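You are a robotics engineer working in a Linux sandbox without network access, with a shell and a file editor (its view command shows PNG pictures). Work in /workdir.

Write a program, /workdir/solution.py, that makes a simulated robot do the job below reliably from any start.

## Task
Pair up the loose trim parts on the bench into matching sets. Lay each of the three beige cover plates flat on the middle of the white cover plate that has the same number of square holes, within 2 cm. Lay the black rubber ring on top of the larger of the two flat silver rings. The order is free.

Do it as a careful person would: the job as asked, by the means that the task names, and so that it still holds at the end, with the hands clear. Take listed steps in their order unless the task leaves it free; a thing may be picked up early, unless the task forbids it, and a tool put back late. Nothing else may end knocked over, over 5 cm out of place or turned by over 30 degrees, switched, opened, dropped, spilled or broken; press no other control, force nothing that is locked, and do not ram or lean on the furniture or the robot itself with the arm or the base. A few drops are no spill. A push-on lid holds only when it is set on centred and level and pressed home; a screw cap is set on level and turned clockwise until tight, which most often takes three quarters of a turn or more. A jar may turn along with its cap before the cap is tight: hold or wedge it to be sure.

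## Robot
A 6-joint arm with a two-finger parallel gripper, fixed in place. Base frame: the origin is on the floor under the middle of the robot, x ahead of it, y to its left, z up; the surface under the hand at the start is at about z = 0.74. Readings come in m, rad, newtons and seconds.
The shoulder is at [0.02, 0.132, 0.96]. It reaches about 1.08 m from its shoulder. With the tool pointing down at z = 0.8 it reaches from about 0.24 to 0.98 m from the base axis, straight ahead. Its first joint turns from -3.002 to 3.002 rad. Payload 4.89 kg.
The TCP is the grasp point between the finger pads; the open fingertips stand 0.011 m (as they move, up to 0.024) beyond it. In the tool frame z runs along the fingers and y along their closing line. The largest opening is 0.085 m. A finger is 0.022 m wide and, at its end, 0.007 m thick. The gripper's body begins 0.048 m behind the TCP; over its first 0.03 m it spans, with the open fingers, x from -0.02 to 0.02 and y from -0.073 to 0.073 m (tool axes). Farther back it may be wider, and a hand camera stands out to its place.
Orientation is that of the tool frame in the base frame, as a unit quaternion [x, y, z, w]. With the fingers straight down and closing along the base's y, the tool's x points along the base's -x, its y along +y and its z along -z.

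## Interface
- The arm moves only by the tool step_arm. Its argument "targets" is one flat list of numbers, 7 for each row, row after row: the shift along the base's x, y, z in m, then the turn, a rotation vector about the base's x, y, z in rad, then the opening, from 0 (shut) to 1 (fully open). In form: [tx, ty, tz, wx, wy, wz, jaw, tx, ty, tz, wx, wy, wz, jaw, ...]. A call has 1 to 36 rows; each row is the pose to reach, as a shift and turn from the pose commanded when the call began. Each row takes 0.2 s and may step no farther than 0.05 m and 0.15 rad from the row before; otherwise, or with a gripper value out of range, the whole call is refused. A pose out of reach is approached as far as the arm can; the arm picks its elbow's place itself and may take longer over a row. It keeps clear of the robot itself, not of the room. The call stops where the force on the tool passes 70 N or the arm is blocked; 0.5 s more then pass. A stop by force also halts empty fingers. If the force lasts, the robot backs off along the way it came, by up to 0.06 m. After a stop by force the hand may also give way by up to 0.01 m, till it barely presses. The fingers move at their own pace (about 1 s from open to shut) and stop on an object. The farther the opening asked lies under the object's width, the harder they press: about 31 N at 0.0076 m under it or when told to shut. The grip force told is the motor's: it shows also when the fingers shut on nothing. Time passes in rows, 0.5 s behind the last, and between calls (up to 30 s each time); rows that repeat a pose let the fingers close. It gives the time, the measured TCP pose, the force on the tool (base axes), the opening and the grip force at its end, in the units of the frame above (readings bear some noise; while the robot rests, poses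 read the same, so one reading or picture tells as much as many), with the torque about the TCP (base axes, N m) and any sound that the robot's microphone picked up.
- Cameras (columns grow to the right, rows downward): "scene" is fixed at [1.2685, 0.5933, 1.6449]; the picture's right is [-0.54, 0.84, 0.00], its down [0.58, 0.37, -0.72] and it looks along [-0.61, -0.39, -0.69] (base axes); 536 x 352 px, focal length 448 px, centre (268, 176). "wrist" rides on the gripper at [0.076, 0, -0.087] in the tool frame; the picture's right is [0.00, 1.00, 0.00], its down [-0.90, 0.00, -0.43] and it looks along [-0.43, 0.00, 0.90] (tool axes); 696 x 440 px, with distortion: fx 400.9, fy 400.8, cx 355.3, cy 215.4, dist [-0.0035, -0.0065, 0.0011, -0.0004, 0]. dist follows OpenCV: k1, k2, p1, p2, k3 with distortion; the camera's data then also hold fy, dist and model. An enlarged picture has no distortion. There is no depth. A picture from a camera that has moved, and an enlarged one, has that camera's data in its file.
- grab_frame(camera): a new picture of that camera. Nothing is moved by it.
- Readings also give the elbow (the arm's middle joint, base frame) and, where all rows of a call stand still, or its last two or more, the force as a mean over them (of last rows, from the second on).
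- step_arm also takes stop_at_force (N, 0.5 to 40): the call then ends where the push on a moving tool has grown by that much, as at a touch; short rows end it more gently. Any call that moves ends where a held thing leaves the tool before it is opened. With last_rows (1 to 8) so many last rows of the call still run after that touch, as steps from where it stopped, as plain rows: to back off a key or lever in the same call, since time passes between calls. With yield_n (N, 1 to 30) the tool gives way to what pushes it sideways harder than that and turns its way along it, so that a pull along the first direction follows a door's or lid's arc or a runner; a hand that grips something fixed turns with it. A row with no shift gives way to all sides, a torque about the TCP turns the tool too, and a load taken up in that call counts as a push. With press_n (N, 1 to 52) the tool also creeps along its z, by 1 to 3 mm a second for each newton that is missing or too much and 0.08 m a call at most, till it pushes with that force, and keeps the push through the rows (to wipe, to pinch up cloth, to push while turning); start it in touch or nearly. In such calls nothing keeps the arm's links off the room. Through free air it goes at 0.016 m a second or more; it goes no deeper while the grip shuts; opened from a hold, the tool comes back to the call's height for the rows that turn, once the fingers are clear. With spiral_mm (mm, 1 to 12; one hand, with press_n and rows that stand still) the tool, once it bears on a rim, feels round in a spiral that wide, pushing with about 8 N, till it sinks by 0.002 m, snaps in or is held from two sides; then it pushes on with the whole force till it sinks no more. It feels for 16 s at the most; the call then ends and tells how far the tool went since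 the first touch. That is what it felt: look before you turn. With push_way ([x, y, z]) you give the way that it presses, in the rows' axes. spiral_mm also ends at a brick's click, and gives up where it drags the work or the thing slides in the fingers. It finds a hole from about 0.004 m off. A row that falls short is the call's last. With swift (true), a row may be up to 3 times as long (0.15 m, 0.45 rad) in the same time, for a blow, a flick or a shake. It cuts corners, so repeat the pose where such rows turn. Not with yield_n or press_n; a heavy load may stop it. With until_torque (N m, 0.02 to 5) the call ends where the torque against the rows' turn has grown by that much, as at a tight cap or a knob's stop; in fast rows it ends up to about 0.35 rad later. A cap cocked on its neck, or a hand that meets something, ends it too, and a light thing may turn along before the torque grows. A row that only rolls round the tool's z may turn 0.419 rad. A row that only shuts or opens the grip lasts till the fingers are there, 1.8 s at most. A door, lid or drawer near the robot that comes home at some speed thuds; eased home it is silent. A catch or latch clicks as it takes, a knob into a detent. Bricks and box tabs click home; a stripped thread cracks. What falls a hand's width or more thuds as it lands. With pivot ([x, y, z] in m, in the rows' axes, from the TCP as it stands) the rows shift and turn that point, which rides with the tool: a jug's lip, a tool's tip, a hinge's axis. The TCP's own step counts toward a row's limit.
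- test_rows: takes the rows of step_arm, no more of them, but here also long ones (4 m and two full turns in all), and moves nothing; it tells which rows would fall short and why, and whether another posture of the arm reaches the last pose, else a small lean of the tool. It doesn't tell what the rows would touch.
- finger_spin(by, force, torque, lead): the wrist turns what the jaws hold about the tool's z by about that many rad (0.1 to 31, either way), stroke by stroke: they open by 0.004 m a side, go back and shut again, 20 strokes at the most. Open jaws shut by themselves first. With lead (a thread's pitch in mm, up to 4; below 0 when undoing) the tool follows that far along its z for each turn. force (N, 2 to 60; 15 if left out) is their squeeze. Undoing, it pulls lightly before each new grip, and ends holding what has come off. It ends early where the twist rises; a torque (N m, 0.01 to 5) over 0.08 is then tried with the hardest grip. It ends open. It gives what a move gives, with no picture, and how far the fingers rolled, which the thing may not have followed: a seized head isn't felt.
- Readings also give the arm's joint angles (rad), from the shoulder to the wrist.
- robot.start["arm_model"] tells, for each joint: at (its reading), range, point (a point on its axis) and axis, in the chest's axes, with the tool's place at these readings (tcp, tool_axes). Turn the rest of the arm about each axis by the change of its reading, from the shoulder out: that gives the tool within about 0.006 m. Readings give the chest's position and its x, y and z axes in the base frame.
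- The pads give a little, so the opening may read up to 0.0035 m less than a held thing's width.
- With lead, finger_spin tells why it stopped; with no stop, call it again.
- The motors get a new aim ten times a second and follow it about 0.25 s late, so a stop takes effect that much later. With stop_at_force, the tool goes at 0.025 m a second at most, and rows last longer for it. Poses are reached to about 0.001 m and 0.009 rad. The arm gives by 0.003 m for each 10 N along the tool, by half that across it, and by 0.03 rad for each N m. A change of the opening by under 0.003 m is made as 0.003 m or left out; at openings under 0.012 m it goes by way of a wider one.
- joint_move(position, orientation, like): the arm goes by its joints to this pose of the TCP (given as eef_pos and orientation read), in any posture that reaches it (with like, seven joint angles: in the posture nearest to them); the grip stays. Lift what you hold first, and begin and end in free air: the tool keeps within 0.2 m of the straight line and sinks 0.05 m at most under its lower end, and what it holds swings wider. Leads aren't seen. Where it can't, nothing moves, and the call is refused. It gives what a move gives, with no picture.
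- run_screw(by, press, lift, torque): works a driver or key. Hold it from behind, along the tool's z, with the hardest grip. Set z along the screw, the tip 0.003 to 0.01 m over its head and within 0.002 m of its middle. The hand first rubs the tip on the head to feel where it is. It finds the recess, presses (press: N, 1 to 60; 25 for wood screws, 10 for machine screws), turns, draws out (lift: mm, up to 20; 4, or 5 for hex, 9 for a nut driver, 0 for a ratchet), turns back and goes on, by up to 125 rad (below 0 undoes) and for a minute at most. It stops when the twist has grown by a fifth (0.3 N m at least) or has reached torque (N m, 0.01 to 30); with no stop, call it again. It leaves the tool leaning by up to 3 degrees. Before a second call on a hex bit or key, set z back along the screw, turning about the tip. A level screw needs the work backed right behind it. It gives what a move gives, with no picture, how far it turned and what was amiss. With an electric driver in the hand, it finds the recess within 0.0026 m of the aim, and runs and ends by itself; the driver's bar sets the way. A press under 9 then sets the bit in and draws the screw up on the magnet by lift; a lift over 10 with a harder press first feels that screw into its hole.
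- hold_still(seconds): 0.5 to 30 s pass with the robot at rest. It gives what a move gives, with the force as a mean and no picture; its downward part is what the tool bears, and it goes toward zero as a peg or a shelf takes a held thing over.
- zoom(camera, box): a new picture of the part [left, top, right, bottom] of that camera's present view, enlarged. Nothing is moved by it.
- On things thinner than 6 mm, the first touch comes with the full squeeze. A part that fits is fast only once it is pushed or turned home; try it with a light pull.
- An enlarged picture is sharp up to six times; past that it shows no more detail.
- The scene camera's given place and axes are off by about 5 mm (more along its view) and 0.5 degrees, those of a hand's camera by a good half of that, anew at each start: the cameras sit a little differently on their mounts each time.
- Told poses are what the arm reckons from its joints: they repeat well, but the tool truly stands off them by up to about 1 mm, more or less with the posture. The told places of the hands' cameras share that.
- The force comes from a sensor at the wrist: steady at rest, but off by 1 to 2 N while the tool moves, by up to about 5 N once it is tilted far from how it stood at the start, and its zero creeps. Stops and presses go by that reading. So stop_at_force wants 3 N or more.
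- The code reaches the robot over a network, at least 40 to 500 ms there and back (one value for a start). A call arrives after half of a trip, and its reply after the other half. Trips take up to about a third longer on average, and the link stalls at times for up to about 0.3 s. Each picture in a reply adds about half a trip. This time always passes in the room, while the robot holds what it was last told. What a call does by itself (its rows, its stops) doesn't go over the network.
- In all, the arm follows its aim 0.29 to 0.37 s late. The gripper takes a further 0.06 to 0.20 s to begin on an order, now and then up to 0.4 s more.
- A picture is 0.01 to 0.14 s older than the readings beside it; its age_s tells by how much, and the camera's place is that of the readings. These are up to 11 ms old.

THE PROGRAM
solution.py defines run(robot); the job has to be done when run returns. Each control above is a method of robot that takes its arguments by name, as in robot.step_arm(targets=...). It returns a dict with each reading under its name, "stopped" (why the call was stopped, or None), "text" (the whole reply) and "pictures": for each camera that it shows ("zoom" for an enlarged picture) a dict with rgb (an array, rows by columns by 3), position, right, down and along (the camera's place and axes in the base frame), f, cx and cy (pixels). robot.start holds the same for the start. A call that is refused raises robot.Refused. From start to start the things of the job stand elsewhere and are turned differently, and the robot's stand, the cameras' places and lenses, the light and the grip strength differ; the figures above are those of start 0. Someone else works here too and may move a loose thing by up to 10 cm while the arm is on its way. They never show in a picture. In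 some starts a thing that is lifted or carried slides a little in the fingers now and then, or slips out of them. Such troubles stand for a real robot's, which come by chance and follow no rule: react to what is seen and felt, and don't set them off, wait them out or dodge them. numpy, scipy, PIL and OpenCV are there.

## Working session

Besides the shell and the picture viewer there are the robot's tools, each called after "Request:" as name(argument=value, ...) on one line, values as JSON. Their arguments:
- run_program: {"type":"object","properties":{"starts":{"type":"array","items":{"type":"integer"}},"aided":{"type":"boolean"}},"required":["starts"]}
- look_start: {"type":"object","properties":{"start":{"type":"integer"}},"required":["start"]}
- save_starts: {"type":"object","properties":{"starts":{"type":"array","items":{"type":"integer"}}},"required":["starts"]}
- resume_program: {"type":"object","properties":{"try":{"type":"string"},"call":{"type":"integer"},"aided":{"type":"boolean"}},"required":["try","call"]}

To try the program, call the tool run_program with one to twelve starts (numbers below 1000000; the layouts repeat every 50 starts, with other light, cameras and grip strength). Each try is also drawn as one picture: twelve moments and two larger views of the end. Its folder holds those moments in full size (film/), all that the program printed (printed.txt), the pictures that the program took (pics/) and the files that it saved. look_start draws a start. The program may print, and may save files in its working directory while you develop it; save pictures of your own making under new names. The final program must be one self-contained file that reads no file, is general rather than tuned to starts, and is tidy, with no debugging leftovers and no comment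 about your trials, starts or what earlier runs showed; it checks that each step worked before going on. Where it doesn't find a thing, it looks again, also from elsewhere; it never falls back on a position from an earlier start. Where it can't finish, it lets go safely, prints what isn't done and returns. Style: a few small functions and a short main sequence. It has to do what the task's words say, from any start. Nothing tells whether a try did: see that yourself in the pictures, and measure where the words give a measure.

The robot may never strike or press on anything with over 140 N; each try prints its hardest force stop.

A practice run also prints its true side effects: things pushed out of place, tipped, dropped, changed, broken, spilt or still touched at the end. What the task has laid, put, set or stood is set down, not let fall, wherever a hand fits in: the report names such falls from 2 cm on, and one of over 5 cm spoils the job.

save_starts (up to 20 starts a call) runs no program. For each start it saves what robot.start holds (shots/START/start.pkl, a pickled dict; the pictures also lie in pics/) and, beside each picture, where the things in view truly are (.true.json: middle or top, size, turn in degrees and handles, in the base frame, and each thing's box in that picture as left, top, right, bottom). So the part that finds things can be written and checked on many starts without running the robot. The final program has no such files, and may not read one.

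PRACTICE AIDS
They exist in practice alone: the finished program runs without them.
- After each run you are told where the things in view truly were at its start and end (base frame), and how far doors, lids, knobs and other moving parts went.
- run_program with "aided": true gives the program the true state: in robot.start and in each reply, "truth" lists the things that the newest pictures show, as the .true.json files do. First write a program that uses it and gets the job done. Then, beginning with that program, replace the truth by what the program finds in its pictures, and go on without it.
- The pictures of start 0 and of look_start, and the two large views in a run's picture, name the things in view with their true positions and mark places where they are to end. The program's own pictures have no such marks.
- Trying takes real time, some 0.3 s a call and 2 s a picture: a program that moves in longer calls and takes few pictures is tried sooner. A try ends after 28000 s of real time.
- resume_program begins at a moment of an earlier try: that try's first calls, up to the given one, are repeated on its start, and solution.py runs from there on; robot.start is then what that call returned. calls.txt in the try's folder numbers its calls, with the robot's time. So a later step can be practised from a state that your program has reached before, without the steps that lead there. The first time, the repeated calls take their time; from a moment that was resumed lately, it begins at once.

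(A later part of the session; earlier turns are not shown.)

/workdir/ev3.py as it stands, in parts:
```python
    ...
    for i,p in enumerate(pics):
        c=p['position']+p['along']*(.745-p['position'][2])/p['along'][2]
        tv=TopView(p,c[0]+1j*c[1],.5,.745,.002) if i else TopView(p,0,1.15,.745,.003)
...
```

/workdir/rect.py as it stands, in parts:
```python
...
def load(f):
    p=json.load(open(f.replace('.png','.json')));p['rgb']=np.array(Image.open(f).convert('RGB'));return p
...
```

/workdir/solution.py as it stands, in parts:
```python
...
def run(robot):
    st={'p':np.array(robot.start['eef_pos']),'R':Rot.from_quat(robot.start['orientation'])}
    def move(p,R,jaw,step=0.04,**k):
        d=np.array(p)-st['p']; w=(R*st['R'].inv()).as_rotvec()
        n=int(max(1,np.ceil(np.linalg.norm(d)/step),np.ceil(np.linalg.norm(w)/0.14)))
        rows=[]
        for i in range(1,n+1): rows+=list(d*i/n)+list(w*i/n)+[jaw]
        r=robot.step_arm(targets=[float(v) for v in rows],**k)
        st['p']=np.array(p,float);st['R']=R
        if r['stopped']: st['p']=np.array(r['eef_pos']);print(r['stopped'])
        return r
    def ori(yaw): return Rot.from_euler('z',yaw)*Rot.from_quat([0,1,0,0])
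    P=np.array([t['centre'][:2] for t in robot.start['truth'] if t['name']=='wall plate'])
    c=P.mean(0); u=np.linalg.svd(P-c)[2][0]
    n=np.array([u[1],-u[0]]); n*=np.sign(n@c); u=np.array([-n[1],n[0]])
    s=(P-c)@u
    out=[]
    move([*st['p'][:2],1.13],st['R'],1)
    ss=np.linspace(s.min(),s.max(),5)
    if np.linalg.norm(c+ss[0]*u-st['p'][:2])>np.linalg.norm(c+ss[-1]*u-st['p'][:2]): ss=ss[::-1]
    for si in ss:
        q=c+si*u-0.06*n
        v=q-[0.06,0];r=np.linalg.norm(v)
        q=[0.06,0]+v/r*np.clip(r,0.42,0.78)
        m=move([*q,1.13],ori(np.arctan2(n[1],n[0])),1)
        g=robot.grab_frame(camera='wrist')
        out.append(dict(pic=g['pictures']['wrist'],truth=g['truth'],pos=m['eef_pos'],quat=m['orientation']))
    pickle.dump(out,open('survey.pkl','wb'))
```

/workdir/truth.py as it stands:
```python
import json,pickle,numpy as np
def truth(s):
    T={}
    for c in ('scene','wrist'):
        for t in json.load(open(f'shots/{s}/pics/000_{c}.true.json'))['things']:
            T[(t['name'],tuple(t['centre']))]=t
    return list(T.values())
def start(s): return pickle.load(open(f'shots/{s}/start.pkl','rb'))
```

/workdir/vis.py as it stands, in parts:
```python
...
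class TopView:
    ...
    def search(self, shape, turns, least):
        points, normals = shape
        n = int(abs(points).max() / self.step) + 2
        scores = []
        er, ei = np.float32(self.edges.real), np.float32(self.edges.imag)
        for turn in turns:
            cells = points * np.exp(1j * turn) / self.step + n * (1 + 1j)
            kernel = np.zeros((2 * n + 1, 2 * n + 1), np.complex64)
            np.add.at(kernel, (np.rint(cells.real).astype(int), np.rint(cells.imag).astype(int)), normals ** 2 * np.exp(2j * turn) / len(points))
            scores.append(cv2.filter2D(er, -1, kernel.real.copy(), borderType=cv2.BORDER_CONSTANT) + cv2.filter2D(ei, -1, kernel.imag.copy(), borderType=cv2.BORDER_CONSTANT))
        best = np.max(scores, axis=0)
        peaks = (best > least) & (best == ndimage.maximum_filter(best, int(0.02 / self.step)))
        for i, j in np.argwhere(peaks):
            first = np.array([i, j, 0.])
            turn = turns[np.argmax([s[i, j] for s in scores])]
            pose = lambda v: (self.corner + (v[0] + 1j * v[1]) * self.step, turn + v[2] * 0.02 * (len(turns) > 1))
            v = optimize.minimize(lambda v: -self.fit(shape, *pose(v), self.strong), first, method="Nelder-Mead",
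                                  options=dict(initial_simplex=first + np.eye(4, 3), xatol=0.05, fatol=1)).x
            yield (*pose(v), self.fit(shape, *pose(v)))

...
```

```bash
cd /workdir; cat > main.py <<'E'
"""Lay each beige plate on the white plate with as many holes, and the rubber ring on the large washer.

Places on the bench are complex numbers x + iy in the base frame; lengths are in m, angles in rad.
"""
from collections import namedtuple
from dataclasses import dataclass

import cv2
import numpy as np
from scipy import ndimage, optimize
from scipy.spatial.transform import Rotation

# The bench and the parts.
BENCH_Z = 0.74
PLATE_LENGTH, PLATE_WIDTH, HOLE_PITCH = 0.114, 0.070, 0.0265
HOLE_PATTERNS = {1: [0, 0, 1, 0, 0], 2: [0, 1, 0, 1, 0], 3: [1, 0, 1, 0, 1]}
RING_RADII = {"rubber": (0.015, 0.009), "silver": (0.018, 0.0065)}
THICKNESS = {"plate": 0.0065, "rubber": 0.009, "silver": 0.003}
PAIRS = [(f"beige {n}-hole plate", f"white {n}-hole plate") for n in HOLE_PATTERNS]
PAIRS.append(("rubber ring", "large silver ring"))

# The robot.
PAN_AXIS, SHOULDER_Z = 0.06 + 0j, 0.96
TOOL_LENGTH, WRIST_LINK, WRIST_SIDE = 0.242, 0.1, 0.134
WRIST_REACH = (0.28, 0.805)
FULL_OPENING, FINGER_WIDTH = 0.085, 0.022
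FINGERTIP_BY_OPENING = ([0.029, 0.043, 0.070, 0.076, 0.085], [0.0234, 0.0221, 0.0161, 0.0142, 0.0106])

# How the parts are handled.
OVERLOOK_Z, LIFT, TIP_CLEARANCE, TOUCH_FORCE = 1.13, 0.048, 0.001, 5
Handling = namedtuple("Handling", "opening width squeeze lean sidestep tolerance")
HANDLING = {"plate": Handling(0.083, PLATE_WIDTH, 0.061, 0.0, 0.095, 0.010),
            "rubber": Handling(0.050, 0.030, 0.024, np.radians(25), 0.0, 0.006)}

# The fingers close across the heading; with a positive lean they point forward along it.
Pose = namedtuple("Pose", "place z heading lean")
# A part is held with this lean, and with the TCP this far ahead of its middle.
Grip = namedtuple("Grip", "lean ahead")


@dataclass
class Part:
    kind: str
    place: complex
    turn: float
    score: float
    holes: int = 0
    tint: float = 0.0


class Trouble(Exception):
    """A step did not work out."""


def unit(angle):
    return np.exp(1j * angle)


def wrap(angle):
    return np.angle(unit(angle))


# ---------------------------------------------------------------- seeing

class TopView:
    """A picture redrawn as seen from straight above the plane at height z, with its edges."""

    def __init__(self, picture, z, step):
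        distance = (z - picture["position"][2]) / picture["along"][2]
        middle = complex(*(picture["position"] + distance * picture["along"])[:2])
        half = min(1.05 * distance, 1.0)
        self.corner, self.step = middle - half * (1 + 1j), step
        ticks = np.arange(0, 2 * half, step)
        grid = self.corner + ticks[:, None] + 1j * ticks
        rays = np.dstack([grid.real, grid.imag, np.full(grid.shape, z)]) - picture["position"]
        rgb, f, cx, cy = (picture[key] for key in ("rgb", "f", "cx", "cy"))
        if "dist" in picture:
            rgb = cv2.undistort(rgb, np.array([[f, 0, cx], [0, f, cy], [0, 0, 1]]), np.array(picture["dist"]))
        scale = f / np.maximum(rays @ picture["along"], 1e-3)
        u = np.float32(rays @ picture["right"] * scale + cx - 0.5)
        v = np.float32(rays @ picture["down"] * scale + cy - 0.5)
        self.shown = (u > 2) & (v > 2) & (u < rgb.shape[1] - 3) & (v < rgb.shape[0] - 3)
        rgb = cv2.GaussianBlur(np.float32(rgb), (0, 0), max(0.5, 0.6 * step * f / distance))
        self.rgb = cv2.remap(rgb, u, v, cv2.INTER_LINEAR, borderMode=cv2.BORDER_REPLICATE)

        # Edges are kept as squared complex slopes, so light-on-dark and dark-on-light count alike.
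        r, g, b = np.moveaxis(np.log(self.rgb + 20), 2, 0)
        layers = [cv2.GaussianBlur(c, (0, 0), s) for c, s in ((g, 1.0), (2 * (r - g), 1.5), (2 * (g - b), 1.5))]
        slopes = [cv2.Sobel(c, -1, 0, 1) + 1j * cv2.Sobel(c, -1, 1, 0) for c in layers]
        power = sum(abs(s) ** 2 for s in slopes)
        power += 4 * np.median(power[self.shown]) + 1e-4
        self.edges = self.shown * sum(s ** 2 for s in slopes) / power
        self.weighted_edges = self.edges * np.sqrt(power)

    def sample(self, layer, points):
        cells = (points - self.corner) / self.step
        return ndimage.map_coordinates(layer, [cells.real, cells.imag], order=1)

    def colours(self, points):
        return np.stack([self.sample(self.rgb[..., c], points) for c in range(3)], axis=-1)

    def match(self, points, normals, turns, least):
        """Yield place, turn and score wherever the edges follow the outline of these points."""
        def fit(edges, place, turn):
            return np.mean((self.sample(edges, place + points * unit(turn)) / (normals * unit(turn)) ** 2).real)

        n = int(abs(points).max() / self.step) + 2
        scores = []
        for turn in turns:
            cells = np.rint(points * unit(turn) / self.step) + n * (1 + 1j)
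            kernel = np.zeros((2 * n + 1, 2 * n + 1), np.complex64)
            np.add.at(kernel, (cells.real.astype(int), cells.imag.astype(int)), (normals * unit(turn)) ** 2)
            scores.append(sum(cv2.filter2D(np.float32(side(self.edges)), -1, side(kernel) / len(points))
                              for side in (np.real, np.imag)))
        best = np.max(scores, axis=0)
        for i, j in np.argwhere((best > least) & (best == ndimage.maximum_filter(best, int(0.02 / self.step)))):
            place, turn = self.corner + (i + 1j * j) * self.step, turns[np.argmax([s[i, j] for s in scores])]
            dx, dy, dturn = optimize.minimize(
                lambda d: -fit(self.weighted_edges, place + d[0] + 1j * d[1], turn + 10 * d[2]), np.zeros(3),
                method="Nelder-Mead", options=dict(initial_simplex=np.eye(4, 3) * self.step, xatol=1e-4, fatol=1)).x
            place, turn = place + dx + 1j * dy, turn + 10 * dturn
            yield place, turn, fit(self.edges, place, turn)


def patch(half_length, half_width):
    return (np.linspace(-half_length, half_length, 9)[:, None] + 1j * np.linspace(-half_width, half_width, 5)).ravel()


def circle(radius):
    return radius * unit(np.linspace(0, 2 * np.pi, int(radius * 4000), endpoint=False))


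def see_plates(picture):
    """Rectangles of a plate's size with a light, even face and one of the hole patterns."""
    view = TopView(picture, BENCH_Z + 0.7 * THICKNESS["plate"], 0.002)
    side = np.linspace(-0.48, 0.48, 56) * PLATE_LENGTH + 0.5j * PLATE_WIDTH
    end = np.linspace(-0.48j, 0.48j, 34) * PLATE_WIDTH + 0.5 * PLATE_LENGTH
    outline = np.r_[side, end, -side, -end]
    normals = np.tile(np.r_[np.full(len(side), 1j), np.ones(len(end))], 2)
    strip = patch(0.42 * PLATE_LENGTH, 0.1 * PLATE_WIDTH) + 0.3j * PLATE_WIDTH
    for place, turn, score in view.match(outline, normals, np.radians(np.arange(0, 180, 5)), 0.45):
        face = view.colours(place + np.r_[strip, -strip] * unit(turn))
        colour = np.median(face, axis=0)
        if colour[0] < 110 or np.percentile(abs(face[:, 0] / colour[0] - 1), 75) > 0.15:
            continue
        spots = [place + (patch(0.002, 0.004) + k * HOLE_PITCH / 2) * unit(turn) for k in range(-2, 3)]
        contrast = np.array([np.linalg.norm(np.median(view.colours(spot), axis=0) - colour) for spot in spots])
        tint = np.percentile(np.log((face[:, 0] + 20) / (face[:, 2] + 20)), 75)
        for holes, pattern in HOLE_PATTERNS.items():
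            is_hole = np.array(pattern, bool)
            if contrast[is_hole].min() > 2.5 * (contrast[~is_hole].max() + 5):
                yield Part("plate", place, turn, score, holes, tint)


def see_rings(picture):
    """Black or silver rings of the right sizes that have the bench's wood round them."""
    for kind, (outer, inner) in RING_RADII.items():
        view = TopView(picture, BENCH_Z + 0.7 * THICKNESS[kind], 0.001)
        outline = np.r_[circle(outer), circle(inner)]
        for place, _, score in view.match(outline, outline / abs(outline), [0.0], 0.5):
            wall = np.median(view.colours(place + circle((outer + inner) / 2)), axis=0) + 20
            around = view.colours(place + circle(outer + 0.011)) + 20
            wood = np.median(around, axis=0)
            redder = around[:, 0] / around[:, 1] > 1.03 * wall[0] / wall[1]
            on_wood = np.mean(redder | (around.min(axis=1) > 130)) > 0.7 and wood.max() < 1.7 * wood.min()
            grey = wall.max() < 1.3 * wall.min()
            shade = wall[0] < 0.93 * wood[0] and wall[0] < 170 if kind == "rubber" else wall[2] > 1.1 * wood[2]
            if on_wood and grey and shade:
                yield Part(kind, place, 0.0, score)


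def name_parts(sightings):
    """Merge the sightings from several pictures and give each name to the best of its sort."""
    groups = []
    for part in sorted(sightings, key=lambda part: -part.score):
        same = [g for g in groups if (g.kind, g.holes) == (part.kind, part.holes) and abs(g.place - part.place) < 0.03]
        if same:
            same[0].score += part.score ** 4
            same[0].tint = max(same[0].tint, part.tint)  # glare only ever makes beige look paler
        else:
            groups.append(Part(part.kind, part.place, part.turn, part.score ** 4, part.holes, part.tint))
    tints = [g.tint for g in groups if g.kind == "plate"] or [0.0]
    beige_from = min(tints) + max(0.45 * np.ptp(tints), 0.07)
    parts = {}
    for g in sorted(groups, key=lambda g: g.score):
        if g.kind == "plate":
            parts[f"{'beige' if g.tint > beige_from else 'white'} {g.holes}-hole plate"] = g
        else:
            parts["rubber ring" if g.kind == "rubber" else "large silver ring"] = g
    return parts


def recognise(sightings, part, partner):
    """The sighting of this part, if any. Twin plates are told apart by where they were, else by tint."""
    def is_part(seen):
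        if (seen.kind, seen.holes) != (part.kind, part.holes):
            return False
        if partner.kind != part.kind:
            return True
        here, there = (abs(seen.place - p.place) < 0.02 for p in (part, partner))
        return here if here != there else abs(seen.tint - part.tint) < abs(seen.tint - partner.tint)

    return max(filter(is_part, sightings), key=lambda seen: seen.score - 2 * abs(seen.place - part.place), default=None)


# ---------------------------------------------------------------- moving

def azimuth(place):
    return np.angle(place - PAN_AXIS)


def orientation(pose):
    return Rotation.from_euler("ZY", [pose.heading, np.pi - pose.lean])


def in_reach(pose):
    """Whether the arm gets to this pose without being stretched straight, folded up or wound up."""
    wrist = pose.place - PAN_AXIS - TOOL_LENGTH * np.sin(pose.lean) * unit(pose.heading)
    if abs(wrist) <= WRIST_SIDE:
        return False
    roll = wrap(pose.heading - np.angle(wrist) + np.arcsin(WRIST_SIDE / abs(wrist)))
    link = WRIST_LINK * unit(np.arctan(np.tan(pose.lean) * np.cos(roll)))
    height = pose.z + TOOL_LENGTH * np.cos(pose.lean) - SHOULDER_Z
    stretch = abs(complex(np.sqrt(abs(wrist) ** 2 - WRIST_SIDE ** 2), height) - link)
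    return WRIST_REACH[0] < stretch < WRIST_REACH[1] and abs(roll) < 2.7


def tip_depth(opening, lean):
    """How far the lowest corner of the fingertips lies under the TCP."""
    return np.interp(opening, *FINGERTIP_BY_OPENING) * np.cos(lean) + FINGER_WIDTH / 2 * abs(np.sin(lean))


class Hand:
    """The gripper, moved in straight lines, and its camera."""

    def __init__(self, robot):
        self.robot, self.reading = robot, robot.start
        self.opening, self.loaded = FULL_OPENING, False

    @property
    def pose(self):
        x, y, z = self.reading["eef_pos"]
        _, across, along = Rotation.from_quat(self.reading["orientation"]).as_matrix().T
        heading = np.arctan2(-across[0], across[1])
        return Pose(complex(x, y), z, heading, np.arctan2((complex(*along[:2]) / unit(heading)).real, -along[2]))

    def follow(self, poses, **stops):
        """Run through the poses in one call; returns why it was stopped, if it was."""
        position, turned = np.array(self.reading["eef_pos"]), Rotation.from_quat(self.reading["orientation"])
        rows = [[*([p.place.real, p.place.imag, p.z] - position), *(orientation(p) * turned.inv()).as_rotvec(),
                 self.opening / FULL_OPENING] for p in poses]
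        self.reading = self.robot.step_arm(targets=np.ravel(rows).tolist(), **stops)
        if self.loaded and not self.feels_part():
            self.loaded = False
            raise Trouble("the part slipped out of the fingers")
        return self.reading["stopped"]

    def move(self, goal):
        # Headings are counted from the azimuth, so that the wrist never turns through its stop.
        a, b = (p._replace(heading=azimuth(p.place) + wrap(p.heading - azimuth(p.place))) for p in (self.pose, goal))
        length = np.hypot(abs(b.place - a.place), b.z - a.z)
        count = int(max(length / 0.035, np.hypot(b.heading - a.heading, b.lean - a.lean) / 0.12)) + 2
        poses = [Pose(*values) for values in zip(*(np.linspace(p, q, count + 1)[1:] for p, q in zip(a, b)))]
        for first in range(0, count, 24):
            stopped = self.follow(poses[first:first + 24])
            if stopped:
                raise Trouble(stopped)
        if np.hypot(abs(self.pose.place - goal.place), self.pose.z - goal.z) > 0.006:
            raise Trouble("the arm fell short of its goal")

    def rise_to(self, z):
        self.move(self.pose._replace(z=z))

    def touch_down(self, expected_z):
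        """Sink until something is felt, slowly near the height where it should be; returns the TCP's height."""
        start = self.pose
        heights = np.r_[np.arange(start.z - 0.005, expected_z + 0.009, -0.005)[-22:],
                        np.arange(min(expected_z + 0.008, start.z), expected_z - 0.012, -0.002)]
        if not self.follow([start._replace(z=z) for z in heights], stop_at_force=TOUCH_FORCE):
            raise Trouble("felt nothing underneath")
        return self.pose.z

    def set_opening(self, opening):
        self.opening = opening
        self.follow([self.pose] * 3)

    def feels_part(self):
        return self.reading["grip_force"] > 2 and self.reading["width"] > self.opening + 0.0007

    def release(self, opening):
        self.loaded = False
        self.set_opening(opening)

    def picture(self):
        return self.robot.grab_frame(camera="wrist")["pictures"]["wrist"]


# ---------------------------------------------------------------- looking for the parts

def overlook(hand, place, back=0.14, swing=0.0):
    """Move high above the clutter, short of this place, so that the camera looks down on it."""
    heading = azimuth(place)
    radius = np.clip(abs(place - PAN_AXIS) - back, 0.42, 0.78)
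    hand.move(Pose(PAN_AXIS + radius * unit(heading + swing), OVERLOOK_Z, heading, 0.0))


def survey(hand):
    """Find all the parts with the hand's camera; the scene camera tells where to begin."""
    hand.rise_to(OVERLOOK_Z)
    scene = hand.robot.grab_frame(camera="scene")["pictures"]["scene"]
    places = [p.place for p in see_plates(scene) if abs(p.place) < 1.15] or [hand.pose.place]
    places.sort(key=azimuth, reverse=bool(azimuth(hand.pose.place) > azimuth(np.mean(places))))
    low, high = sorted(azimuth(places[end]) for end in (0, -1))
    sweep = np.arange(low - 0.3, high + 0.45, 0.3)
    rounds = [places] + [PAN_AXIS + r * unit(a) for r, a in ((0.85, sweep[::-1]), (0.65, sweep), (0.45, sweep[::-1]))]
    sightings, parts = [], {}
    for places in rounds:
        for place in places:
            overlook(hand, place, back=0.05)
            picture = hand.picture()
            sightings += [*see_plates(picture), *see_rings(picture)]
        parts = name_parts(sightings)
        if len(parts) == 2 * len(PAIRS):
            break
    return parts


def glance(hand, part, partner):
    """Take a picture and bring both parts' places up to date; tells whether the first one was seen."""
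    sightings = list((see_plates if part.kind == "plate" else see_rings)(hand.picture()))
    found = recognise(sightings, part, partner), recognise(sightings, partner, part)
    for known, seen in zip((part, partner), found):
        if seen and not (hand.loaded and known is partner):
            known.place, known.turn = seen.place, seen.turn
    return found[0] is not None


def find(hand, part, partner):
    """Look for a part from above, from one side after the other."""
    for back, swing in ((0.14, 0.0), (0.1, 0.2), (0.1, -0.2), (0.25, 0.0)):
        overlook(hand, part.place, back, swing)
        if glance(hand, part, partner):
            return
    raise Trouble("a part is not to be seen")


# ---------------------------------------------------------------- handling the parts

def hover(part, grip, heading):
    """The pose from which the hand sinks to take a part from this place, or to lay one there."""
    z = BENCH_Z + tip_depth(PLATE_WIDTH if part.kind == "plate" else 0.0, grip.lean) + TIP_CLEARANCE + LIFT
    return Pose(part.place + grip.ahead * unit(heading), z, heading, grip.lean)


def approach(part, grip, skew_allowed):
    """Cost and hover pose of the best heading. The camera should stay on the robot's side of the hand."""
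    outward = azimuth(part.place) - 0.15
    options = [(np.inf, None)]
    for step in np.radians(np.arange(0, 360, 15 if skew_allowed else 180)):
        heading = (part.turn if part.kind == "plate" else outward) + step
        pose = hover(part, grip, heading)
        if in_reach(pose) and in_reach(pose._replace(z=pose.z - LIFT)):
            skew = abs(np.sin(step)) if part.kind == "plate" else 0.0
            options.append((0.1 * abs(wrap(heading - outward)) ** 2 + (2 + 3 * skew) * (skew > 0.01), pose))
    return min(options, key=lambda option: option[0])


def choose_grip(part, target, shift):
    """The plainest grip that reaches both places; shift is where along a plate it is best held."""
    handling = HANDLING[part.kind]
    shifts = np.arange(-0.03, 0.031, 0.015) if part.kind == "plate" else [0.0]
    options = []
    for lean in np.radians(np.arange(-35, 41, 5)):
        pads = np.interp(handling.width, *FINGERTIP_BY_OPENING) * np.sin(lean) - 0.3 * FINGER_WIDTH * np.sign(lean)
        for along in shifts:
            grip = Grip(lean, along - pads)
            cost = 6 * abs(lean - handling.lean) + 1000 * (along - shift) ** 2
            options.append((cost + approach(part, grip, part.kind != "plate")[0] + approach(target, grip, True)[0], grip))
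    cost, grip = min(options, key=lambda option: option[0])
    if cost == np.inf:
        raise Trouble("out of the arm's reach")
    return grip


def rests_on(part, other):
    offset = (part.place - other.place) / unit(other.turn)
    if other.kind == "plate":
        return abs(offset.real) < PLATE_LENGTH / 2 and abs(offset.imag) < PLATE_WIDTH / 2
    return other.kind == "silver" and abs(offset) < RING_RADII["silver"][0] + 0.007


def hover_over(hand, part, target, shift):
    """Get right above the part, following it if it has been moved; returns the grip to take."""
    for _ in range(4):
        aimed_at = part.place, part.turn
        grip = choose_grip(part, target, shift)
        hand.move(approach(part, grip, part.kind != "plate")[1])
        if not glance(hand, part, target):
            find(hand, part, target)
        if abs(part.place - aimed_at[0]) < 0.012 and abs(np.sin(part.turn - aimed_at[1])) < 0.1:
            grip = choose_grip(part, target, shift)
            hand.move(approach(part, grip, part.kind != "plate")[1])
            return grip
    raise Trouble("the part does not stay in its place")


def pick(hand, part, grip, others):
    """Feel for the bench beside the part, close the fingers just above what it lies on, and lift it."""
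    handling = HANDLING[part.kind]
    on_bench = BENCH_Z + tip_depth(handling.opening, grip.lean)
    support = max([THICKNESS[other.kind] for other in others if rests_on(part, other)], default=0.0)
    touched = hand.touch_down(on_bench + support) - on_bench
    if touched > support + 0.6 * THICKNESS[part.kind]:
        raise Trouble("a finger came down on something")
    floor = max(touched, support) if support else touched
    hand.rise_to(BENCH_Z + floor + TIP_CLEARANCE + tip_depth(handling.width, grip.lean))
    hand.set_opening(handling.squeeze)
    if not hand.feels_part() or hand.reading["width"] > handling.width + 0.003:
        raise Trouble("the fingers did not get the part")
    hand.loaded = True
    hand.rise_to(hover(part, grip, 0.0).z)


def set_down(hand, part, grip, support):
    """Lower the held part until it rests, let go and rise."""
    above = hand.pose
    hand.touch_down(above.z - LIFT + support)
    part.place, part.turn = above.place - grip.ahead * unit(above.heading), above.heading
    hand.release(HANDLING[part.kind].opening)
    hand.move(above)


def sight_target(hand, part, target, grip, middle):
    """Carry the part to just beside its target, where the camera sees past it; tells whether it is in view."""
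    above = approach(target, grip, True)[1]
    sidestep = HANDLING[part.kind].sidestep * 1j * unit(above.heading)
    for place in sorted({above.place + sidestep, above.place - sidestep}, key=lambda place: abs(place - middle)):
        if in_reach(above._replace(place=place)):
            hand.move(above._replace(place=place))
            return glance(hand, target, part)
    return False


def transfer(hand, part, target, parts, attempt):
    """Take the part, lay it on the target and look at the result."""
    hand.opening = HANDLING[part.kind].opening
    grip = hover_over(hand, part, target, shift=(0.0, 0.0, 0.03, -0.03)[attempt % 4])
    pick(hand, part, grip, [other for other in parts.values() if other is not part])
    source = hand.pose
    in_view = sight_target(hand, part, target, grip, np.mean([p.place for p in parts.values()]))
    above = approach(target, grip, True)[1]
    if above is None or not (in_view or attempt % 2):
        hand.move(source)
        set_down(hand, part, grip, 0.0)
        find(hand, target, part)
        raise Trouble("the target was not where it had been")
    hand.move(above)
    set_down(hand, part, grip, THICKNESS[target.kind])
    if not glance(hand, part, target):
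        find(hand, part, target)


def is_paired(part, target):
    return abs(part.place - target.place) < HANDLING[part.kind].tolerance


def recover(hand):
    """Set down whatever is held, open the fingers and get clear of the bench."""
    try:
        if hand.loaded:
            hand.touch_down(BENCH_Z + tip_depth(hand.reading["width"], hand.pose.lean))
    except Trouble as trouble:
        print("While setting down:", trouble)
    hand.release(min(hand.reading["width"] + 0.02, FULL_OPENING))
    hand.follow([hand.pose._replace(z=max(hand.pose.z, min(hand.pose.z + 0.045, BENCH_Z + 0.075)))] * 2)


def pair_up(hand, parts, name, target_name):
    part, target = parts[name], parts[target_name]
    for attempt in range(6):
        try:
            transfer(hand, part, target, parts, attempt)
            if is_paired(part, target):
                return
            print(f"The {name} lies off the middle; laying it again.")
        except Trouble as trouble:
            print(f"The {name}: {trouble}.")
            recover(hand)


def still_paired(hand, part, target):
    """Look again, from the side of the robot, whether the part lies on its target."""
    try:
        hand.move(approach(part, choose_grip(part, part, 0.0), True)[1])
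        if not glance(hand, part, target):
            find(hand, part, target)
    except Trouble as trouble:
        print("While checking:", trouble)
        return False
    return is_paired(part, target)


def run(robot):
    hand = Hand(robot)
    undone = list(PAIRS)
    try:
        parts = survey(hand)
        pairs = [pair for pair in PAIRS if all(name in parts for name in pair)]
        for _ in range(3):
            for pair in pairs:
                if pair in undone:
                    pair_up(hand, parts, *pair)
            undone = [pair for pair in PAIRS if pair not in pairs or not still_paired(hand, *map(parts.get, pair))]
            if not undone:
                break
        overlook(hand, hand.pose.place, back=0.25)
    except (Trouble, robot.Refused) as trouble:
        print("Stopping:", trouble)
        recover(hand)
    for name, target_name in undone:
        print(f"Not done: the {name} is not on the {target_name}.")
E
cat > shim.py <<'E'


# ---- practice logging
import pickle as _pk
_run = run
class _Spy:
    def __init__(s, robot):
        s._r, s.start, s.Refused, s.log, s.last = robot, robot.start, robot.Refused, [], {}
    def __getattr__(s, name):
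        def call(**k):
            r = getattr(s._r, name)(**k)
            s.log.append((name, {a: b for a, b in k.items() if a != 'targets'}, r))
            if name == 'step_arm':
                print(f"  [{len(s.log)}] t={r['time']} {np.round(r['eef_pos'],4)} w={r['width']} g={r['grip_force']} F={r['force']} {(r['stopped'] or '')[:70]}")
            return r
        return call
_glance = glance
def glance(hand, part, partner):
    ok = _glance(hand, part, partner)
    print(f"  [{len(hand.robot.log)}] glance {part.kind}{part.holes} {ok} {np.round(part.place,4)} {np.degrees(part.turn):.1f} partner {np.round(partner.place,4)}")
    return ok
_survey = survey
def survey(hand):
    p = _survey(hand)
    for k, v in sorted(p.items()): print('  survey', k, np.round(v.place, 3), round(np.degrees(v.turn)), round(v.score, 2), round(v.tint, 2))
    return p
_cg = choose_grip
def choose_grip(*a):
    g = _cg(*a); print(f'  grip lean {np.degrees(g.lean):.0f} ahead {g.ahead:.3f}'); return g
def run(robot):
    spy = _Spy(robot)
    try: _run(spy)
    finally: _pk.dump(spy.log, open('log.pkl', 'wb'))
E
cat > ev4.py <<'E'
import time,sys
from truth import *
from main import *
N={'plate':'wall plate','rubber':'rubber grommet','silver':'m twelve washer'}
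for s in range(12):
    t0=time.time()
    o=pickle.load(open(f'runs/004_start{s}/survey.pkl','rb'));T=truth(s)
    S=[p for v in o for f in(see_plates,see_rings) for p in f(v['pic'])]
    err=lambda p:min(abs(complex(*t['centre'][:2])-p.place) for t in T if t['name']==N[p.kind])
    P=name_parts(S)
    print(s,len(P),'maxerr %.3f'%max(map(err,P.values())),{k:sum(p.kind==k and err(p)<.02 for p in S) for k in N},[(p.kind,np.round(p.place,2),round(p.score,2)) for p in S if err(p)>.02],'%.0fs'%(time.time()-t0))
for s in range(36):
    S=list(see_plates(start(s)['pictures']['scene']));T=truth(s)
    print(s,sum(err(p)<.04 for p in S),[np.round(p.place,2) for p in S if err(p)>.04] or '',end='; ')
E
python3 ev4.py; cat main.py shim.py > solution.py
```

```text
0 8 maxerr 0.015 {'plate': np.int64(18), 'rubber': np.int64(4), 'silver': np.int64(3)} [('rubber', np.complex128(0.9+0.52j), np.float64(0.6)), ('rubber', np.complex128(0.9+0.51j), np.float64(0.54)), ('rubber', np.complex128(1.08-0.58j), np.float64(0.56)), ('rubber', np.complex128(1.13-0.34j), np.float64(0.82)), ('rubber', np.complex128(1.08-0.57j), np.float64(0.52)), ('rubber', np.complex128(1.08-0.5j), np.float64(0.52))] 7s
1 8 maxerr 0.003 {'plate': np.int64(19), 'rubber': np.int64(4), 'silver': np.int64(4)} [('rubber', np.complex128(0.95+0.57j), np.float64(0.5)), ('rubber', np.complex128(0.95+0.57j), np.float64(0.51)), ('rubber', np.complex128(0.96-0.4j), np.float64(0.52)), ('plate', np.complex128(1.15-0.59j), np.float64(0.46))] 7s
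2 8 maxerr 0.004 {'plate': np.int64(19), 'rubber': np.int64(3), 'silver': np.int64(4)} [('rubber', np.complex128(0.97+0.75j), np.float64(0.51)), ('rubber', np.complex128(0.99+0.49j), np.float64(0.51)), ('plate', np.complex128(1.15-0.64j), np.float64(0.49)), ('rubber', np.complex128(1.15-0.57j), np.float64(0.53))] 6s
3 8 maxerr 0.009 {'plate': np.int64(17), 'rubber': np.int64(4), 'silver': np.int64(4)} [('plate', np.complex128(1.15-0.63j), np.float64(0.48)), ('rubber', np.complex128(1.14-0.56j), np.float64(0.54)), ('rubber', np.complex128(0.95+0.52j), np.float64(0.56)), ('rubber', np.complex128(0.97+0.76j), np.float64(0.53))] 6s
4 8 maxerr 0.006 {'plate': np.int64(18), 'rubber': np.int64(3), 'silver': np.int64(4)} [('rubber', np.complex128(1.14-0.57j), np.float64(0.52)), ('rubber', np.complex128(1.14-0.55j), np.float64(0.55)), ('rubber', np.complex128(1.14-0.5j), np.float64(0.51))] 6s
5 8 maxerr 0.010 {'plate': np.int64(18), 'rubber': np.int64(4), 'silver': np.int64(3)} [('rubber', np.complex128(1.16-0.58j), np.float64(0.5)), ('rubber', np.complex128(0.96+0.57j), np.float64(0.57))] 6s
6 8 maxerr 0.004 {'plate': np.int64(14), 'rubber': np.int64(4), 'silver': np.int64(2)} [('plate', np.complex128(0.85-0.38j), np.float64(0.42)), ('rubber', np.complex128(0.84-0.3j), np.float64(0.54)), ('rubber', np.complex128(0.84-0.25j), np.float64(0.56)), ('rubber', np.complex128(0.84-0.37j), np.float64(0.53)), ('rubber', np.complex128(0.84+0.28j), np.float64(0.56)), ('rubber', np.complex128(0.95+0.07j), np.float64(0.51))] 6s
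7 8 maxerr 0.004 {'plate': np.int64(17), 'rubber': np.int64(3), 'silver': np.int64(4)} [('plate', np.complex128(1.15-0.59j), np.float64(0.42)), ('rubber', np.complex128(1.14-0.52j), np.float64(0.56)), ('rubber', np.complex128(1.14-0.46j), np.float64(0.51))] 6s
8 8 maxerr 0.006 {'plate': np.int64(18), 'rubber': np.int64(4), 'silver': np.int64(3)} [('rubber', np.complex128(1.1-0.46j), np.float64(0.49)), ('plate', np.complex128(1.14-0.25j), np.float64(0.56)), ('plate', np.complex128(1.14-0.25j), np.float64(0.56)), ('rubber', np.complex128(1.14-0.25j), np.float64(0.74)), ('rubber', np.complex128(1.09+0.12j), np.float64(0.54)), ('silver', np.complex128(1.29+0.38j), np.float64(0.66)), ('rubber', np.complex128(1.24+0.46j), np.float64(0.76)), ('silver', np.complex128(1.29+0.38j), np.float64(0.64))] 6s
9 8 maxerr 0.008 {'plate': np.int64(24), 'rubber': np.int64(5), 'silver': np.int64(5)} [('rubber', np.complex128(1.15-0.5j), np.float64(0.53)), ('rubber', np.complex128(0.95+0.61j), np.float64(0.51)), ('rubber', np.complex128(0.95+0.61j), np.float64(0.49))] 6s
10 8 maxerr 0.014 {'plate': np.int64(18), 'rubber': np.int64(3), 'silver': np.int64(1)} [('plate', np.complex128(1.19-0.58j), np.float64(0.47)), ('rubber', np.complex128(1.18-0.51j), np.float64(0.57)), ('rubber', np.complex128(1.18-0.45j), np.float64(0.53)), ('rubber', np.complex128(1.19-0.58j), np.float64(0.5)), ('rubber', np.complex128(1.18-0.46j), np.float64(0.56)), ('rubber', np.complex128(1.18-0.47j), np.float64(0.54))] 6s
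11 8 maxerr 0.007 {'plate': np.int64(22), 'rubber': np.int64(3), 'silver': np.int64(3)} [('rubber', np.complex128(0.96+0.56j), np.float64(0.54))] 6s
0 6 ; 1 6 ; 2 5 ; 3 6 ; 4 7 ; 5 6 ; 6 6 ; 7 6 ; 8 6 ; 9 6 ; 10 6 ; 11 6 ; 12 6 ; 13 6 ; 14 6 ; 15 6 ; 16 6 ; 17 6 ; 18 5 [np.complex128(0.65-0.47j)]; 19 6 ; 20 5 ; 21 6 ; 22 7 ; 23 6 ; 24 6 ; 25 6 ; 26 5 ; 27 6 ; 28 7 ; 29 6 ; 30 6 ; 31 6 ; 32 6 ; 33 6 ; 34 6 ; 35 6 ; 
```

Request:
run_program(starts=[0,17,5], aided=true)

```text
start 0: the program ran to its end; ended at 677 s after 387 calls; force stops 0; side effects: none; picture: runs/005_start0/film.png
truly, at the start (base frame, m): wall plate middle [0.646, -0.447, 0.743], turned 0.0 degrees; wall plate middle [0.687, 0.146, 0.743], turned -58.0 degrees; wall plate middle [0.647, -0.02, 0.743], turned 10.0 degrees; wall plate middle [0.663, 0.609, 0.743], turned -163.0 degrees; wall plate middle [0.657, 0.403, 0.743], turned -10.0 degrees; wall plate middle [0.869, -0.093, 0.743], turned -153.0 degrees; rubber grommet middle [0.858, 0.135, 0.745], turned 120.0 degrees; m twelve washer middle [0.755, 0.412, 0.741], turned 37.0 degrees; white test lead middle [0.851, 0.374, 0.743]; m six washer middle [0.84, 0.064, 0.741], turned -90.0 degrees; green test lead middle [0.921, 0.374, 0.743]; white lead first plug middle [0.872, 0.498, 0.746], turned 0.0 degrees
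truly, at the end (base frame, m): wall plate middle [0.686, 0.15, 0.75], turned 122.0 degrees; wall plate middle [0.687, 0.146, 0.743], turned -58.0 degrees; wall plate middle [0.654, 0.605, 0.75], turned -161.0 degrees; wall plate middle [0.663, 0.609, 0.743], turned -163.0 degrees; wall plate middle [0.882, -0.088, 0.75], turned -152.0 degrees; wall plate middle [0.869, -0.093, 0.743], turned -153.0 degrees; rubber grommet middle [0.751, 0.416, 0.748], turned 140.0 degrees; m twelve washer middle [0.755, 0.412, 0.741], turned 37.0 degrees
truly, parts that move: insert press handle slides from 0 (shut) to 62 (open) mm: -0 at the start, -0 to -0 on the way, -0 at the end; insert press power switch turns from -24 (shut) to 24 (open) degrees: -24 at the start, -24 to -24 on the way, -24 at the end; white lead second plug latch tab turns from 0 (shut) to 7 (open) degrees: -0 at the start, -0 to -0 on the way, -0 at the end; white lead first plug latch tab turns from 0 (shut) to 7 (open) degrees: -0 at the start, -0 to -0 on the way, -0 at the end; green lead first plug latch tab turns from 0 (shut) to 7 (open) degrees: -0 at the start, -0 to -0 on the way, -0 at the end; green lead second plug latch tab turns from 0 (shut) to 7 (open) degrees: -0 at the start, -0 to -0 on the way, -0 at the end; label printer text dial turns from 0 (shut) to 100 (open) degrees: 0 at the start, 0 to 0 on the way, 0 at the end; cell tester test button slides from 0 (shut) to 3 (open) mm: -0 at the start, -0 to -0 on the way, -0 at the end
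) -62.4 partner (0.8818-0.0892j)
  [359] t=623.1 [0.7828 0.0669 1.1296] w=0.0828 g=0.1 F=[0.1, 0.1, 0.1] 
  [360] glance plate3 False (0.8814-0.0885j) -62.4 partner (0.8818-0.0892j)
  [361] t=626.8 [ 0.7517 -0.2201  1.1308] w=0.0828 g=0.0 F=[0.0, 0.1, -0.2] 
  [362] glance plate3 False (0.8814-0.0885j) -62.4 partner (0.8818-0.0892j)
  [363] t=629.9 [ 0.6334 -0.0609  1.1292] w=0.0828 g=0.1 F=[0.3, -0.3, -0.3] 
  [364] glance plate3 False (0.8814-0.0885j) -62.4 partner (0.8818-0.0892j)
The beige 3-hole plate: a part is not to be seen.
  [365] t=632.2 [ 0.6338 -0.0613  1.1294] w=0.0828 g=0.0 F=[-0.3, -0.6, -0.1] 
  [366] t=633.2 [ 0.6338 -0.0613  1.1294] w=0.0828 g=0.0 F=[0.0, -0.4, -0.4] 
  grip lean 0 ahead 0.000
  [367] t=638.6 [0.6488 0.6095 0.8051] w=0.0828 g=0.1 F=[0.1, -0.1, -0.6] 
  [368] glance plate1 False (0.6494+0.6091j) 108.7 partner (0.6536+0.6056j)
  [369] t=641.9 [0.5523 0.5075 1.1304] w=0.0828 g=0.0 F=[0.4, 0.1, -1.0] 
  [370] glance plate1 False (0.6494+0.6091j) 108.7 partner (0.6492+0.6088j)
  [371] t=644.8 [0.4626 0.6303 1.1294] w=0.0828 g=0.0 F=[0.4, -0.6, -0.4] 
  [372] glance plate1 True (0.6479+0.6094j) 108.9 partner (0.6492+0.6088j)
  grip lean 0 ahead 0.000
  [373] t=650.3 [0.6837 0.1518 0.8058] w=0.0828 g=0.1 F=[-0.2, 0.2, -0.3] 
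  [374] glance plate2 True (0.6835+0.1517j) 32.2 partner (0.6843+0.1499j)
  grip lean 0 ahead 0.000
  [375] t=654.3 [ 0.8807 -0.0882  0.8048] w=0.0828 g=0.2 F=[-0.2, 0.2, -0.4] 
  [376] glance plate3 False (0.8814-0.0885j) -62.4 partner (0.8818-0.0892j)
  [377] t=657.6 [ 0.7429 -0.0737  1.1305] w=0.0828 g=0.1 F=[0.2, -0.6, -0.5] 
  [378] glance plate3 False (0.8814-0.0885j) -62.4 partner (0.8818-0.0892j)
  [379] t=660.5 [0.7829 0.0677 1.13  ] w=0.0828 g=0.0 F=[0.2, -0.4, -0.4] 
  [380] glance plate3 False (0.8814-0.0885j) -62.4 partner (0.8818-0.0892j)
  [381] t=664.9 [ 0.7524 -0.2188  1.1296] w=0.0828 g=0.0 F=[-0.1, -0.3, -0.5] 
  [382] glance plate3 False (0.8814-0.0885j) -62.4 partner (0.8818-0.0892j)
  [383] t=668.8 [ 0.6323 -0.0627  1.1296] w=0.0828 g=0.1 F=[0.2, 0.2, -0.3] 
  [384] glance plate3 False (0.8814-0.0885j) -62.4 partner (0.8818-0.0892j)
While checking: a part is not to be seen
  grip lean 25 ahead -0.003
  [385] t=674.0 [0.7494 0.4205 0.8148] w=0.0828 g=0.0 F=[-0.5, 0.9, -1.0] 
  [386] glance rubber0 True (0.7521+0.4213j) 0.0 partner (0.7525+0.4162j)
  [387] t=677.5 [0.5358 0.2892 1.1305] w=0.0828 g=0.0 F=[0.4, 0.0, -0.8] 
Not done: the beige 3-hole plate is not on the white 3-hole plate.

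start 17: the program ran to its end; ended at 254 s after 130 calls; force stops 0; side effects: none; picture: runs/005_start17/film.png
truly, at the start (base frame, m): wall plate middle [0.854, -0.43, 0.743], turned 0.0 degrees; wall plate middle [0.805, 0.083, 0.743], turned -94.0 degrees; wall plate middle [0.973, -0.093, 0.743], turned 10.0 degrees; wall plate middle [0.79, 0.638, 0.743], turned 122.0 degrees; wall plate middle [0.994, 0.178, 0.743], turned -10.0 degrees; wall plate middle [0.87, -0.276, 0.743], turned 60.0 degrees; rubber grommet middle [0.93, -0.185, 0.744], turned 82.0 degrees; m twelve washer middle [0.92, 0.114, 0.741], turned 48.0 degrees
truly, at the end (base frame, m): wall plate middle [0.805, 0.087, 0.75], turned 86.0 degrees; wall plate middle [0.805, 0.083, 0.743], turned -94.0 degrees; wall plate middle [0.791, 0.63, 0.75], turned 122.0 degrees; wall plate middle [0.79, 0.638, 0.743], turned 122.0 degrees; wall plate middle [0.872, -0.271, 0.75], turned -119.0 degrees; wall plate middle [0.87, -0.276, 0.743], turned 60.0 degrees; rubber grommet middle [0.92, 0.114, 0.748], turned 101.0 degrees; m twelve washer middle [0.92, 0.114, 0.741], turned 48.0 degrees
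truly, parts that move: insert press handle slides from 0 (shut) to 62 (open) mm: -0 at the start, -0 to -0 on the way, -0 at the end; insert press power switch turns from -24 (shut) to 24 (open) degrees: -24 at the start, -24 to -24 on the way, -24 at the end; white lead first plug latch tab turns from 0 (shut) to 7 (open) degrees: -0 at the start, -0 to -0 on the way, -0 at the end; green lead second plug latch tab turns from 0 (shut) to 7 (open) degrees: -0 at the start, -0 to -0 on the way, -0 at the end; white lead second plug latch tab turns from 0 (shut) to 7 (open) degrees: -0 at the start, -0 to -0 on the way, -0 at the end
.9977+0.177j)
  [103] t=206.3 [ 0.8551 -0.2634  0.8087] w=0.0699 g=36.5 F=[0.1, 2.2, -1.4] 
  [104] t=209.4 [ 0.8557 -0.2633  0.7689] w=0.0699 g=35.8 F=[0.1, 2.3, -0.2] stopped in row 13: the force on the tool changed by as much as was ask
  [105] t=210.7 [ 0.8559 -0.2632  0.769 ] w=0.0827 g=0.0 F=[-0.1, 1.5, -0.5] 
  [106] t=212.0 [ 0.8551 -0.2635  0.8084] w=0.0827 g=0.0 F=[0.2, 2.3, -1.0] 
  [107] glance plate3 True (0.8779-0.2757j) 151.0 partner (0.8712-0.2718j)
  grip lean 25 ahead -0.003
  [108] t=213.7 [ 0.9252 -0.1883  0.8148] w=0.0496 g=0.1 F=[0.2, 1.3, -0.8] 
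  [109] glance rubber0 True (0.9307-0.1857j) 0.0 partner (0.9202+0.1122j)
  grip lean 25 ahead -0.003
  [110] t=214.9 [ 0.928  -0.1854  0.8146] w=0.0496 g=0.1 F=[0.0, 1.3, -1.0] 
  [111] t=218.6 [ 0.9279 -0.1852  0.7651] w=0.0496 g=0.3 F=[-0.2, 2.1, 0.5] stopped in row 16: the force on the tool changed by as much as was ask
  [112] t=219.7 [ 0.9279 -0.1851  0.7678] w=0.0496 g=0.1 F=[0.4, 1.1, -0.1] 
  [113] t=221.5 [ 0.9278 -0.1851  0.7681] w=0.0273 g=15.9 F=[1.5, 1.3, -0.4] 
  [114] t=222.8 [ 0.9276 -0.1854  0.8151] w=0.0273 g=16.0 F=[0.1, 1.1, -1.1] 
  [115] t=225.5 [0.9171 0.1134 0.8148] w=0.0273 g=16.4 F=[0.7, 2.1, -0.3] 
  [116] glance silver0 True (0.9205+0.1135j) 0.0 partner (0.9307-0.1857j)
  [117] t=226.7 [0.9171 0.113  0.815 ] w=0.0273 g=15.8 F=[0.7, 2.0, -0.5] 
  [118] t=230.2 [0.9175 0.1134 0.771 ] w=0.0273 g=16.1 F=[0.1, 2.1, 0.1] stopped in row 15: the force on the tool changed by as much as was ask
  [119] t=231.5 [0.9175 0.1134 0.771 ] w=0.0496 g=0.0 F=[0.2, 2.1, 0.4] 
  [120] t=232.9 [0.917  0.1124 0.8153] w=0.0496 g=0.1 F=[0.7, 1.5, 0.1] 
  [121] glance rubber0 True (0.9236+0.1135j) 0.0 partner (0.9205+0.1135j)
  grip lean 15 ahead 0.002
  [122] t=237.1 [0.7944 0.634  0.8067] w=0.0496 g=0.0 F=[0.3, 1.5, 0.0] 
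  [123] glance plate1 True (0.7938+0.6324j) 32.2 partner (0.7944+0.6306j)
  grip lean 0 ahead 0.000
  [124] t=241.5 [0.8061 0.0844 0.8057] w=0.0496 g=0.0 F=[-0.2, 0.7, 0.0] 
  [125] glance plate2 True (0.8056+0.0858j) 176.2 partner (0.8052+0.0859j)
  grip lean 0 ahead 0.000
  [126] t=244.9 [ 0.8782 -0.2753  0.8047] w=0.0496 g=0.1 F=[0.3, 1.2, -0.8] 
  [127] glance plate3 True (0.8719-0.2726j) 151.3 partner (0.8712-0.2718j)
  grip lean 25 ahead -0.003
  [128] t=249.3 [0.9205 0.1128 0.8149] w=0.0496 g=0.1 F=[-0.5, 1.9, -0.2] 
  [129] glance rubber0 True (0.9238+0.1138j) 0.0 partner (0.9205+0.1135j)
  [130] t=253.7 [0.6719 0.0817 1.1288] w=0.0496 g=0.0 F=[-0.2, 0.9, 0.2]

start 5: the program ran to its end; ended at 330 s after 172 calls; force stops 0; side effects: none; picture: runs/005_start5/film.png
truly, at the start (base frame, m): wall plate middle [0.839, -0.504, 0.743], turned 0.0 degrees; wall plate middle [0.67, 0.007, 0.743], turned -169.0 degrees; wall plate middle [0.743, -0.13, 0.743], turned 10.0 degrees; wall plate middle [0.699, 0.423, 0.743], turned 58.0 degrees; wall plate middle [0.815, 0.06, 0.743], turned -10.0 degrees; wall plate middle [0.696, -0.328, 0.743], turned -55.0 degrees; rubber grommet middle [0.923, 0.029, 0.744], turned -175.0 degrees; m twelve washer middle [0.668, 0.164, 0.741], turned 68.0 degrees
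truly, at the end (base frame, m): wall plate middle [0.668, 0.005, 0.75], turned 11.0 degrees; wall plate middle [0.67, 0.007, 0.743], turned -169.0 degrees; wall plate middle [0.7, 0.425, 0.75], turned 59.0 degrees; wall plate middle [0.699, 0.423, 0.743], turned 58.0 degrees; wall plate middle [0.698, -0.33, 0.75], turned -54.0 degrees; wall plate middle [0.696, -0.328, 0.743], turned -55.0 degrees; rubber grommet middle [0.668, 0.163, 0.748], turned -161.0 degrees; m twelve washer middle [0.668, 0.164, 0.741], turned 68.0 degrees
truly, parts that move: insert press handle slides from 0 (shut) to 62 (open) mm: -0 at the start, -0 to -0 on the way, -0 at the end; insert press power switch turns from -24 (shut) to 24 (open) degrees: -24 at the start, -24 to -24 on the way, -24 at the end
te2 True (0.8382-0.5077j) 91.1 partner (0.674+0.0079j)
  grip lean 5 ahead -0.025
  [144] t=270.0 [ 0.8372 -0.4824  0.8058] w=0.0832 g=0.1 F=[0.5, 0.0, 0.0] 
  [145] t=273.9 [ 0.8372 -0.4827  0.7532] w=0.0835 g=0.7 F=[0.9, -0.2, 0.9] stopped in row 16: the force on the tool changed by as much as was ask
  [146] t=275.1 [ 0.8372 -0.4827  0.7587] w=0.0832 g=0.0 F=[0.2, 0.0, -0.4] 
  [147] t=277.1 [ 0.8372 -0.4828  0.7591] w=0.07 g=38.0 F=[0.7, -0.3, 1.9] 
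  [148] t=278.6 [ 0.8372 -0.4827  0.8054] w=0.07 g=37.9 F=[0.1, 0.0, -0.2] 
  [149] t=282.8 [0.7623 0.051  0.8059] w=0.07 g=38.4 F=[0.2, -0.4, -0.1] 
  [150] glance plate2 True (0.6682+0.0024j) 101.7 partner (0.8382-0.5077j)
  [151] t=284.6 [0.6631 0.0267 0.806 ] w=0.07 g=38.5 F=[0.1, 0.2, 0.2] 
  [152] t=288.0 [0.6642 0.0265 0.7657] w=0.07 g=38.7 F=[0.8, -0.1, 1.4] stopped in row 14: the force on the tool changed by as much as was ask
  [153] t=289.8 [0.6642 0.0265 0.7657] w=0.0828 g=0.1 F=[0.4, -0.4, 0.3] 
  [154] t=291.2 [0.6626 0.0267 0.8059] w=0.0828 g=0.0 F=[0.2, 0.3, -0.3] 
  [155] glance plate2 False (0.6681+0.0024j) -78.3 partner (0.6682+0.0024j)
  [156] t=294.9 [0.5276 0.0015 1.1301] w=0.0828 g=0.0 F=[0.1, 0.1, -0.6] 
  [157] glance plate2 True (0.6759+0.007j) 101.4 partner (0.6682+0.0024j)
  grip lean 0 ahead 0.000
  [158] t=300.1 [0.7069 0.4327 0.8047] w=0.0828 g=0.1 F=[0.1, -0.2, -0.2] 
  [159] glance plate1 False (0.7071+0.4317j) 149.2 partner (0.7023+0.4236j)
  [160] t=303.7 [0.5909 0.3532 1.1296] w=0.0828 g=0.1 F=[-0.2, 0.6, -0.8] 
  [161] glance plate1 True (0.7067+0.4312j) 149.3 partner (0.7023+0.4236j)
  grip lean 0 ahead 0.000
  [162] t=309.0 [0.6758 0.0073 0.8062] w=0.0828 g=0.1 F=[-0.1, 0.1, 0.3] 
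  [163] glance plate2 False (0.6759+0.007j) 101.4 partner (0.6682+0.0024j)
  [164] t=312.6 [0.5356 0.005  1.1296] w=0.0828 g=0.1 F=[-0.1, 0.4, -0.5] 
  [165] glance plate2 True (0.6757+0.0072j) 101.6 partner (0.6682+0.0024j)
  grip lean 0 ahead 0.000
  [166] t=317.5 [ 0.7045 -0.3324  0.8046] w=0.0828 g=0.1 F=[0.0, 0.1, -0.2] 
  [167] glance plate3 False (0.7044-0.3328j) 35.9 partner (0.7043-0.336j)
  [168] t=321.1 [ 0.5804 -0.2689  1.1306] w=0.0828 g=0.0 F=[0.0, -0.5, -0.7] 
  [169] glance plate3 True (0.7045-0.3327j) 36.2 partner (0.7043-0.336j)
  grip lean 25 ahead -0.003
  [170] t=326.1 [0.6737 0.1644 0.8146] w=0.0828 g=0.1 F=[0.1, 0.4, 0.3] 
  [171] glance rubber0 True (0.6766+0.1643j) 0.0 partner (0.6726+0.1644j)
  [172] t=329.5 [0.4655 0.1081 1.1296] w=0.0828 g=0.2 F=[0.1, -0.2, -0.9]
```

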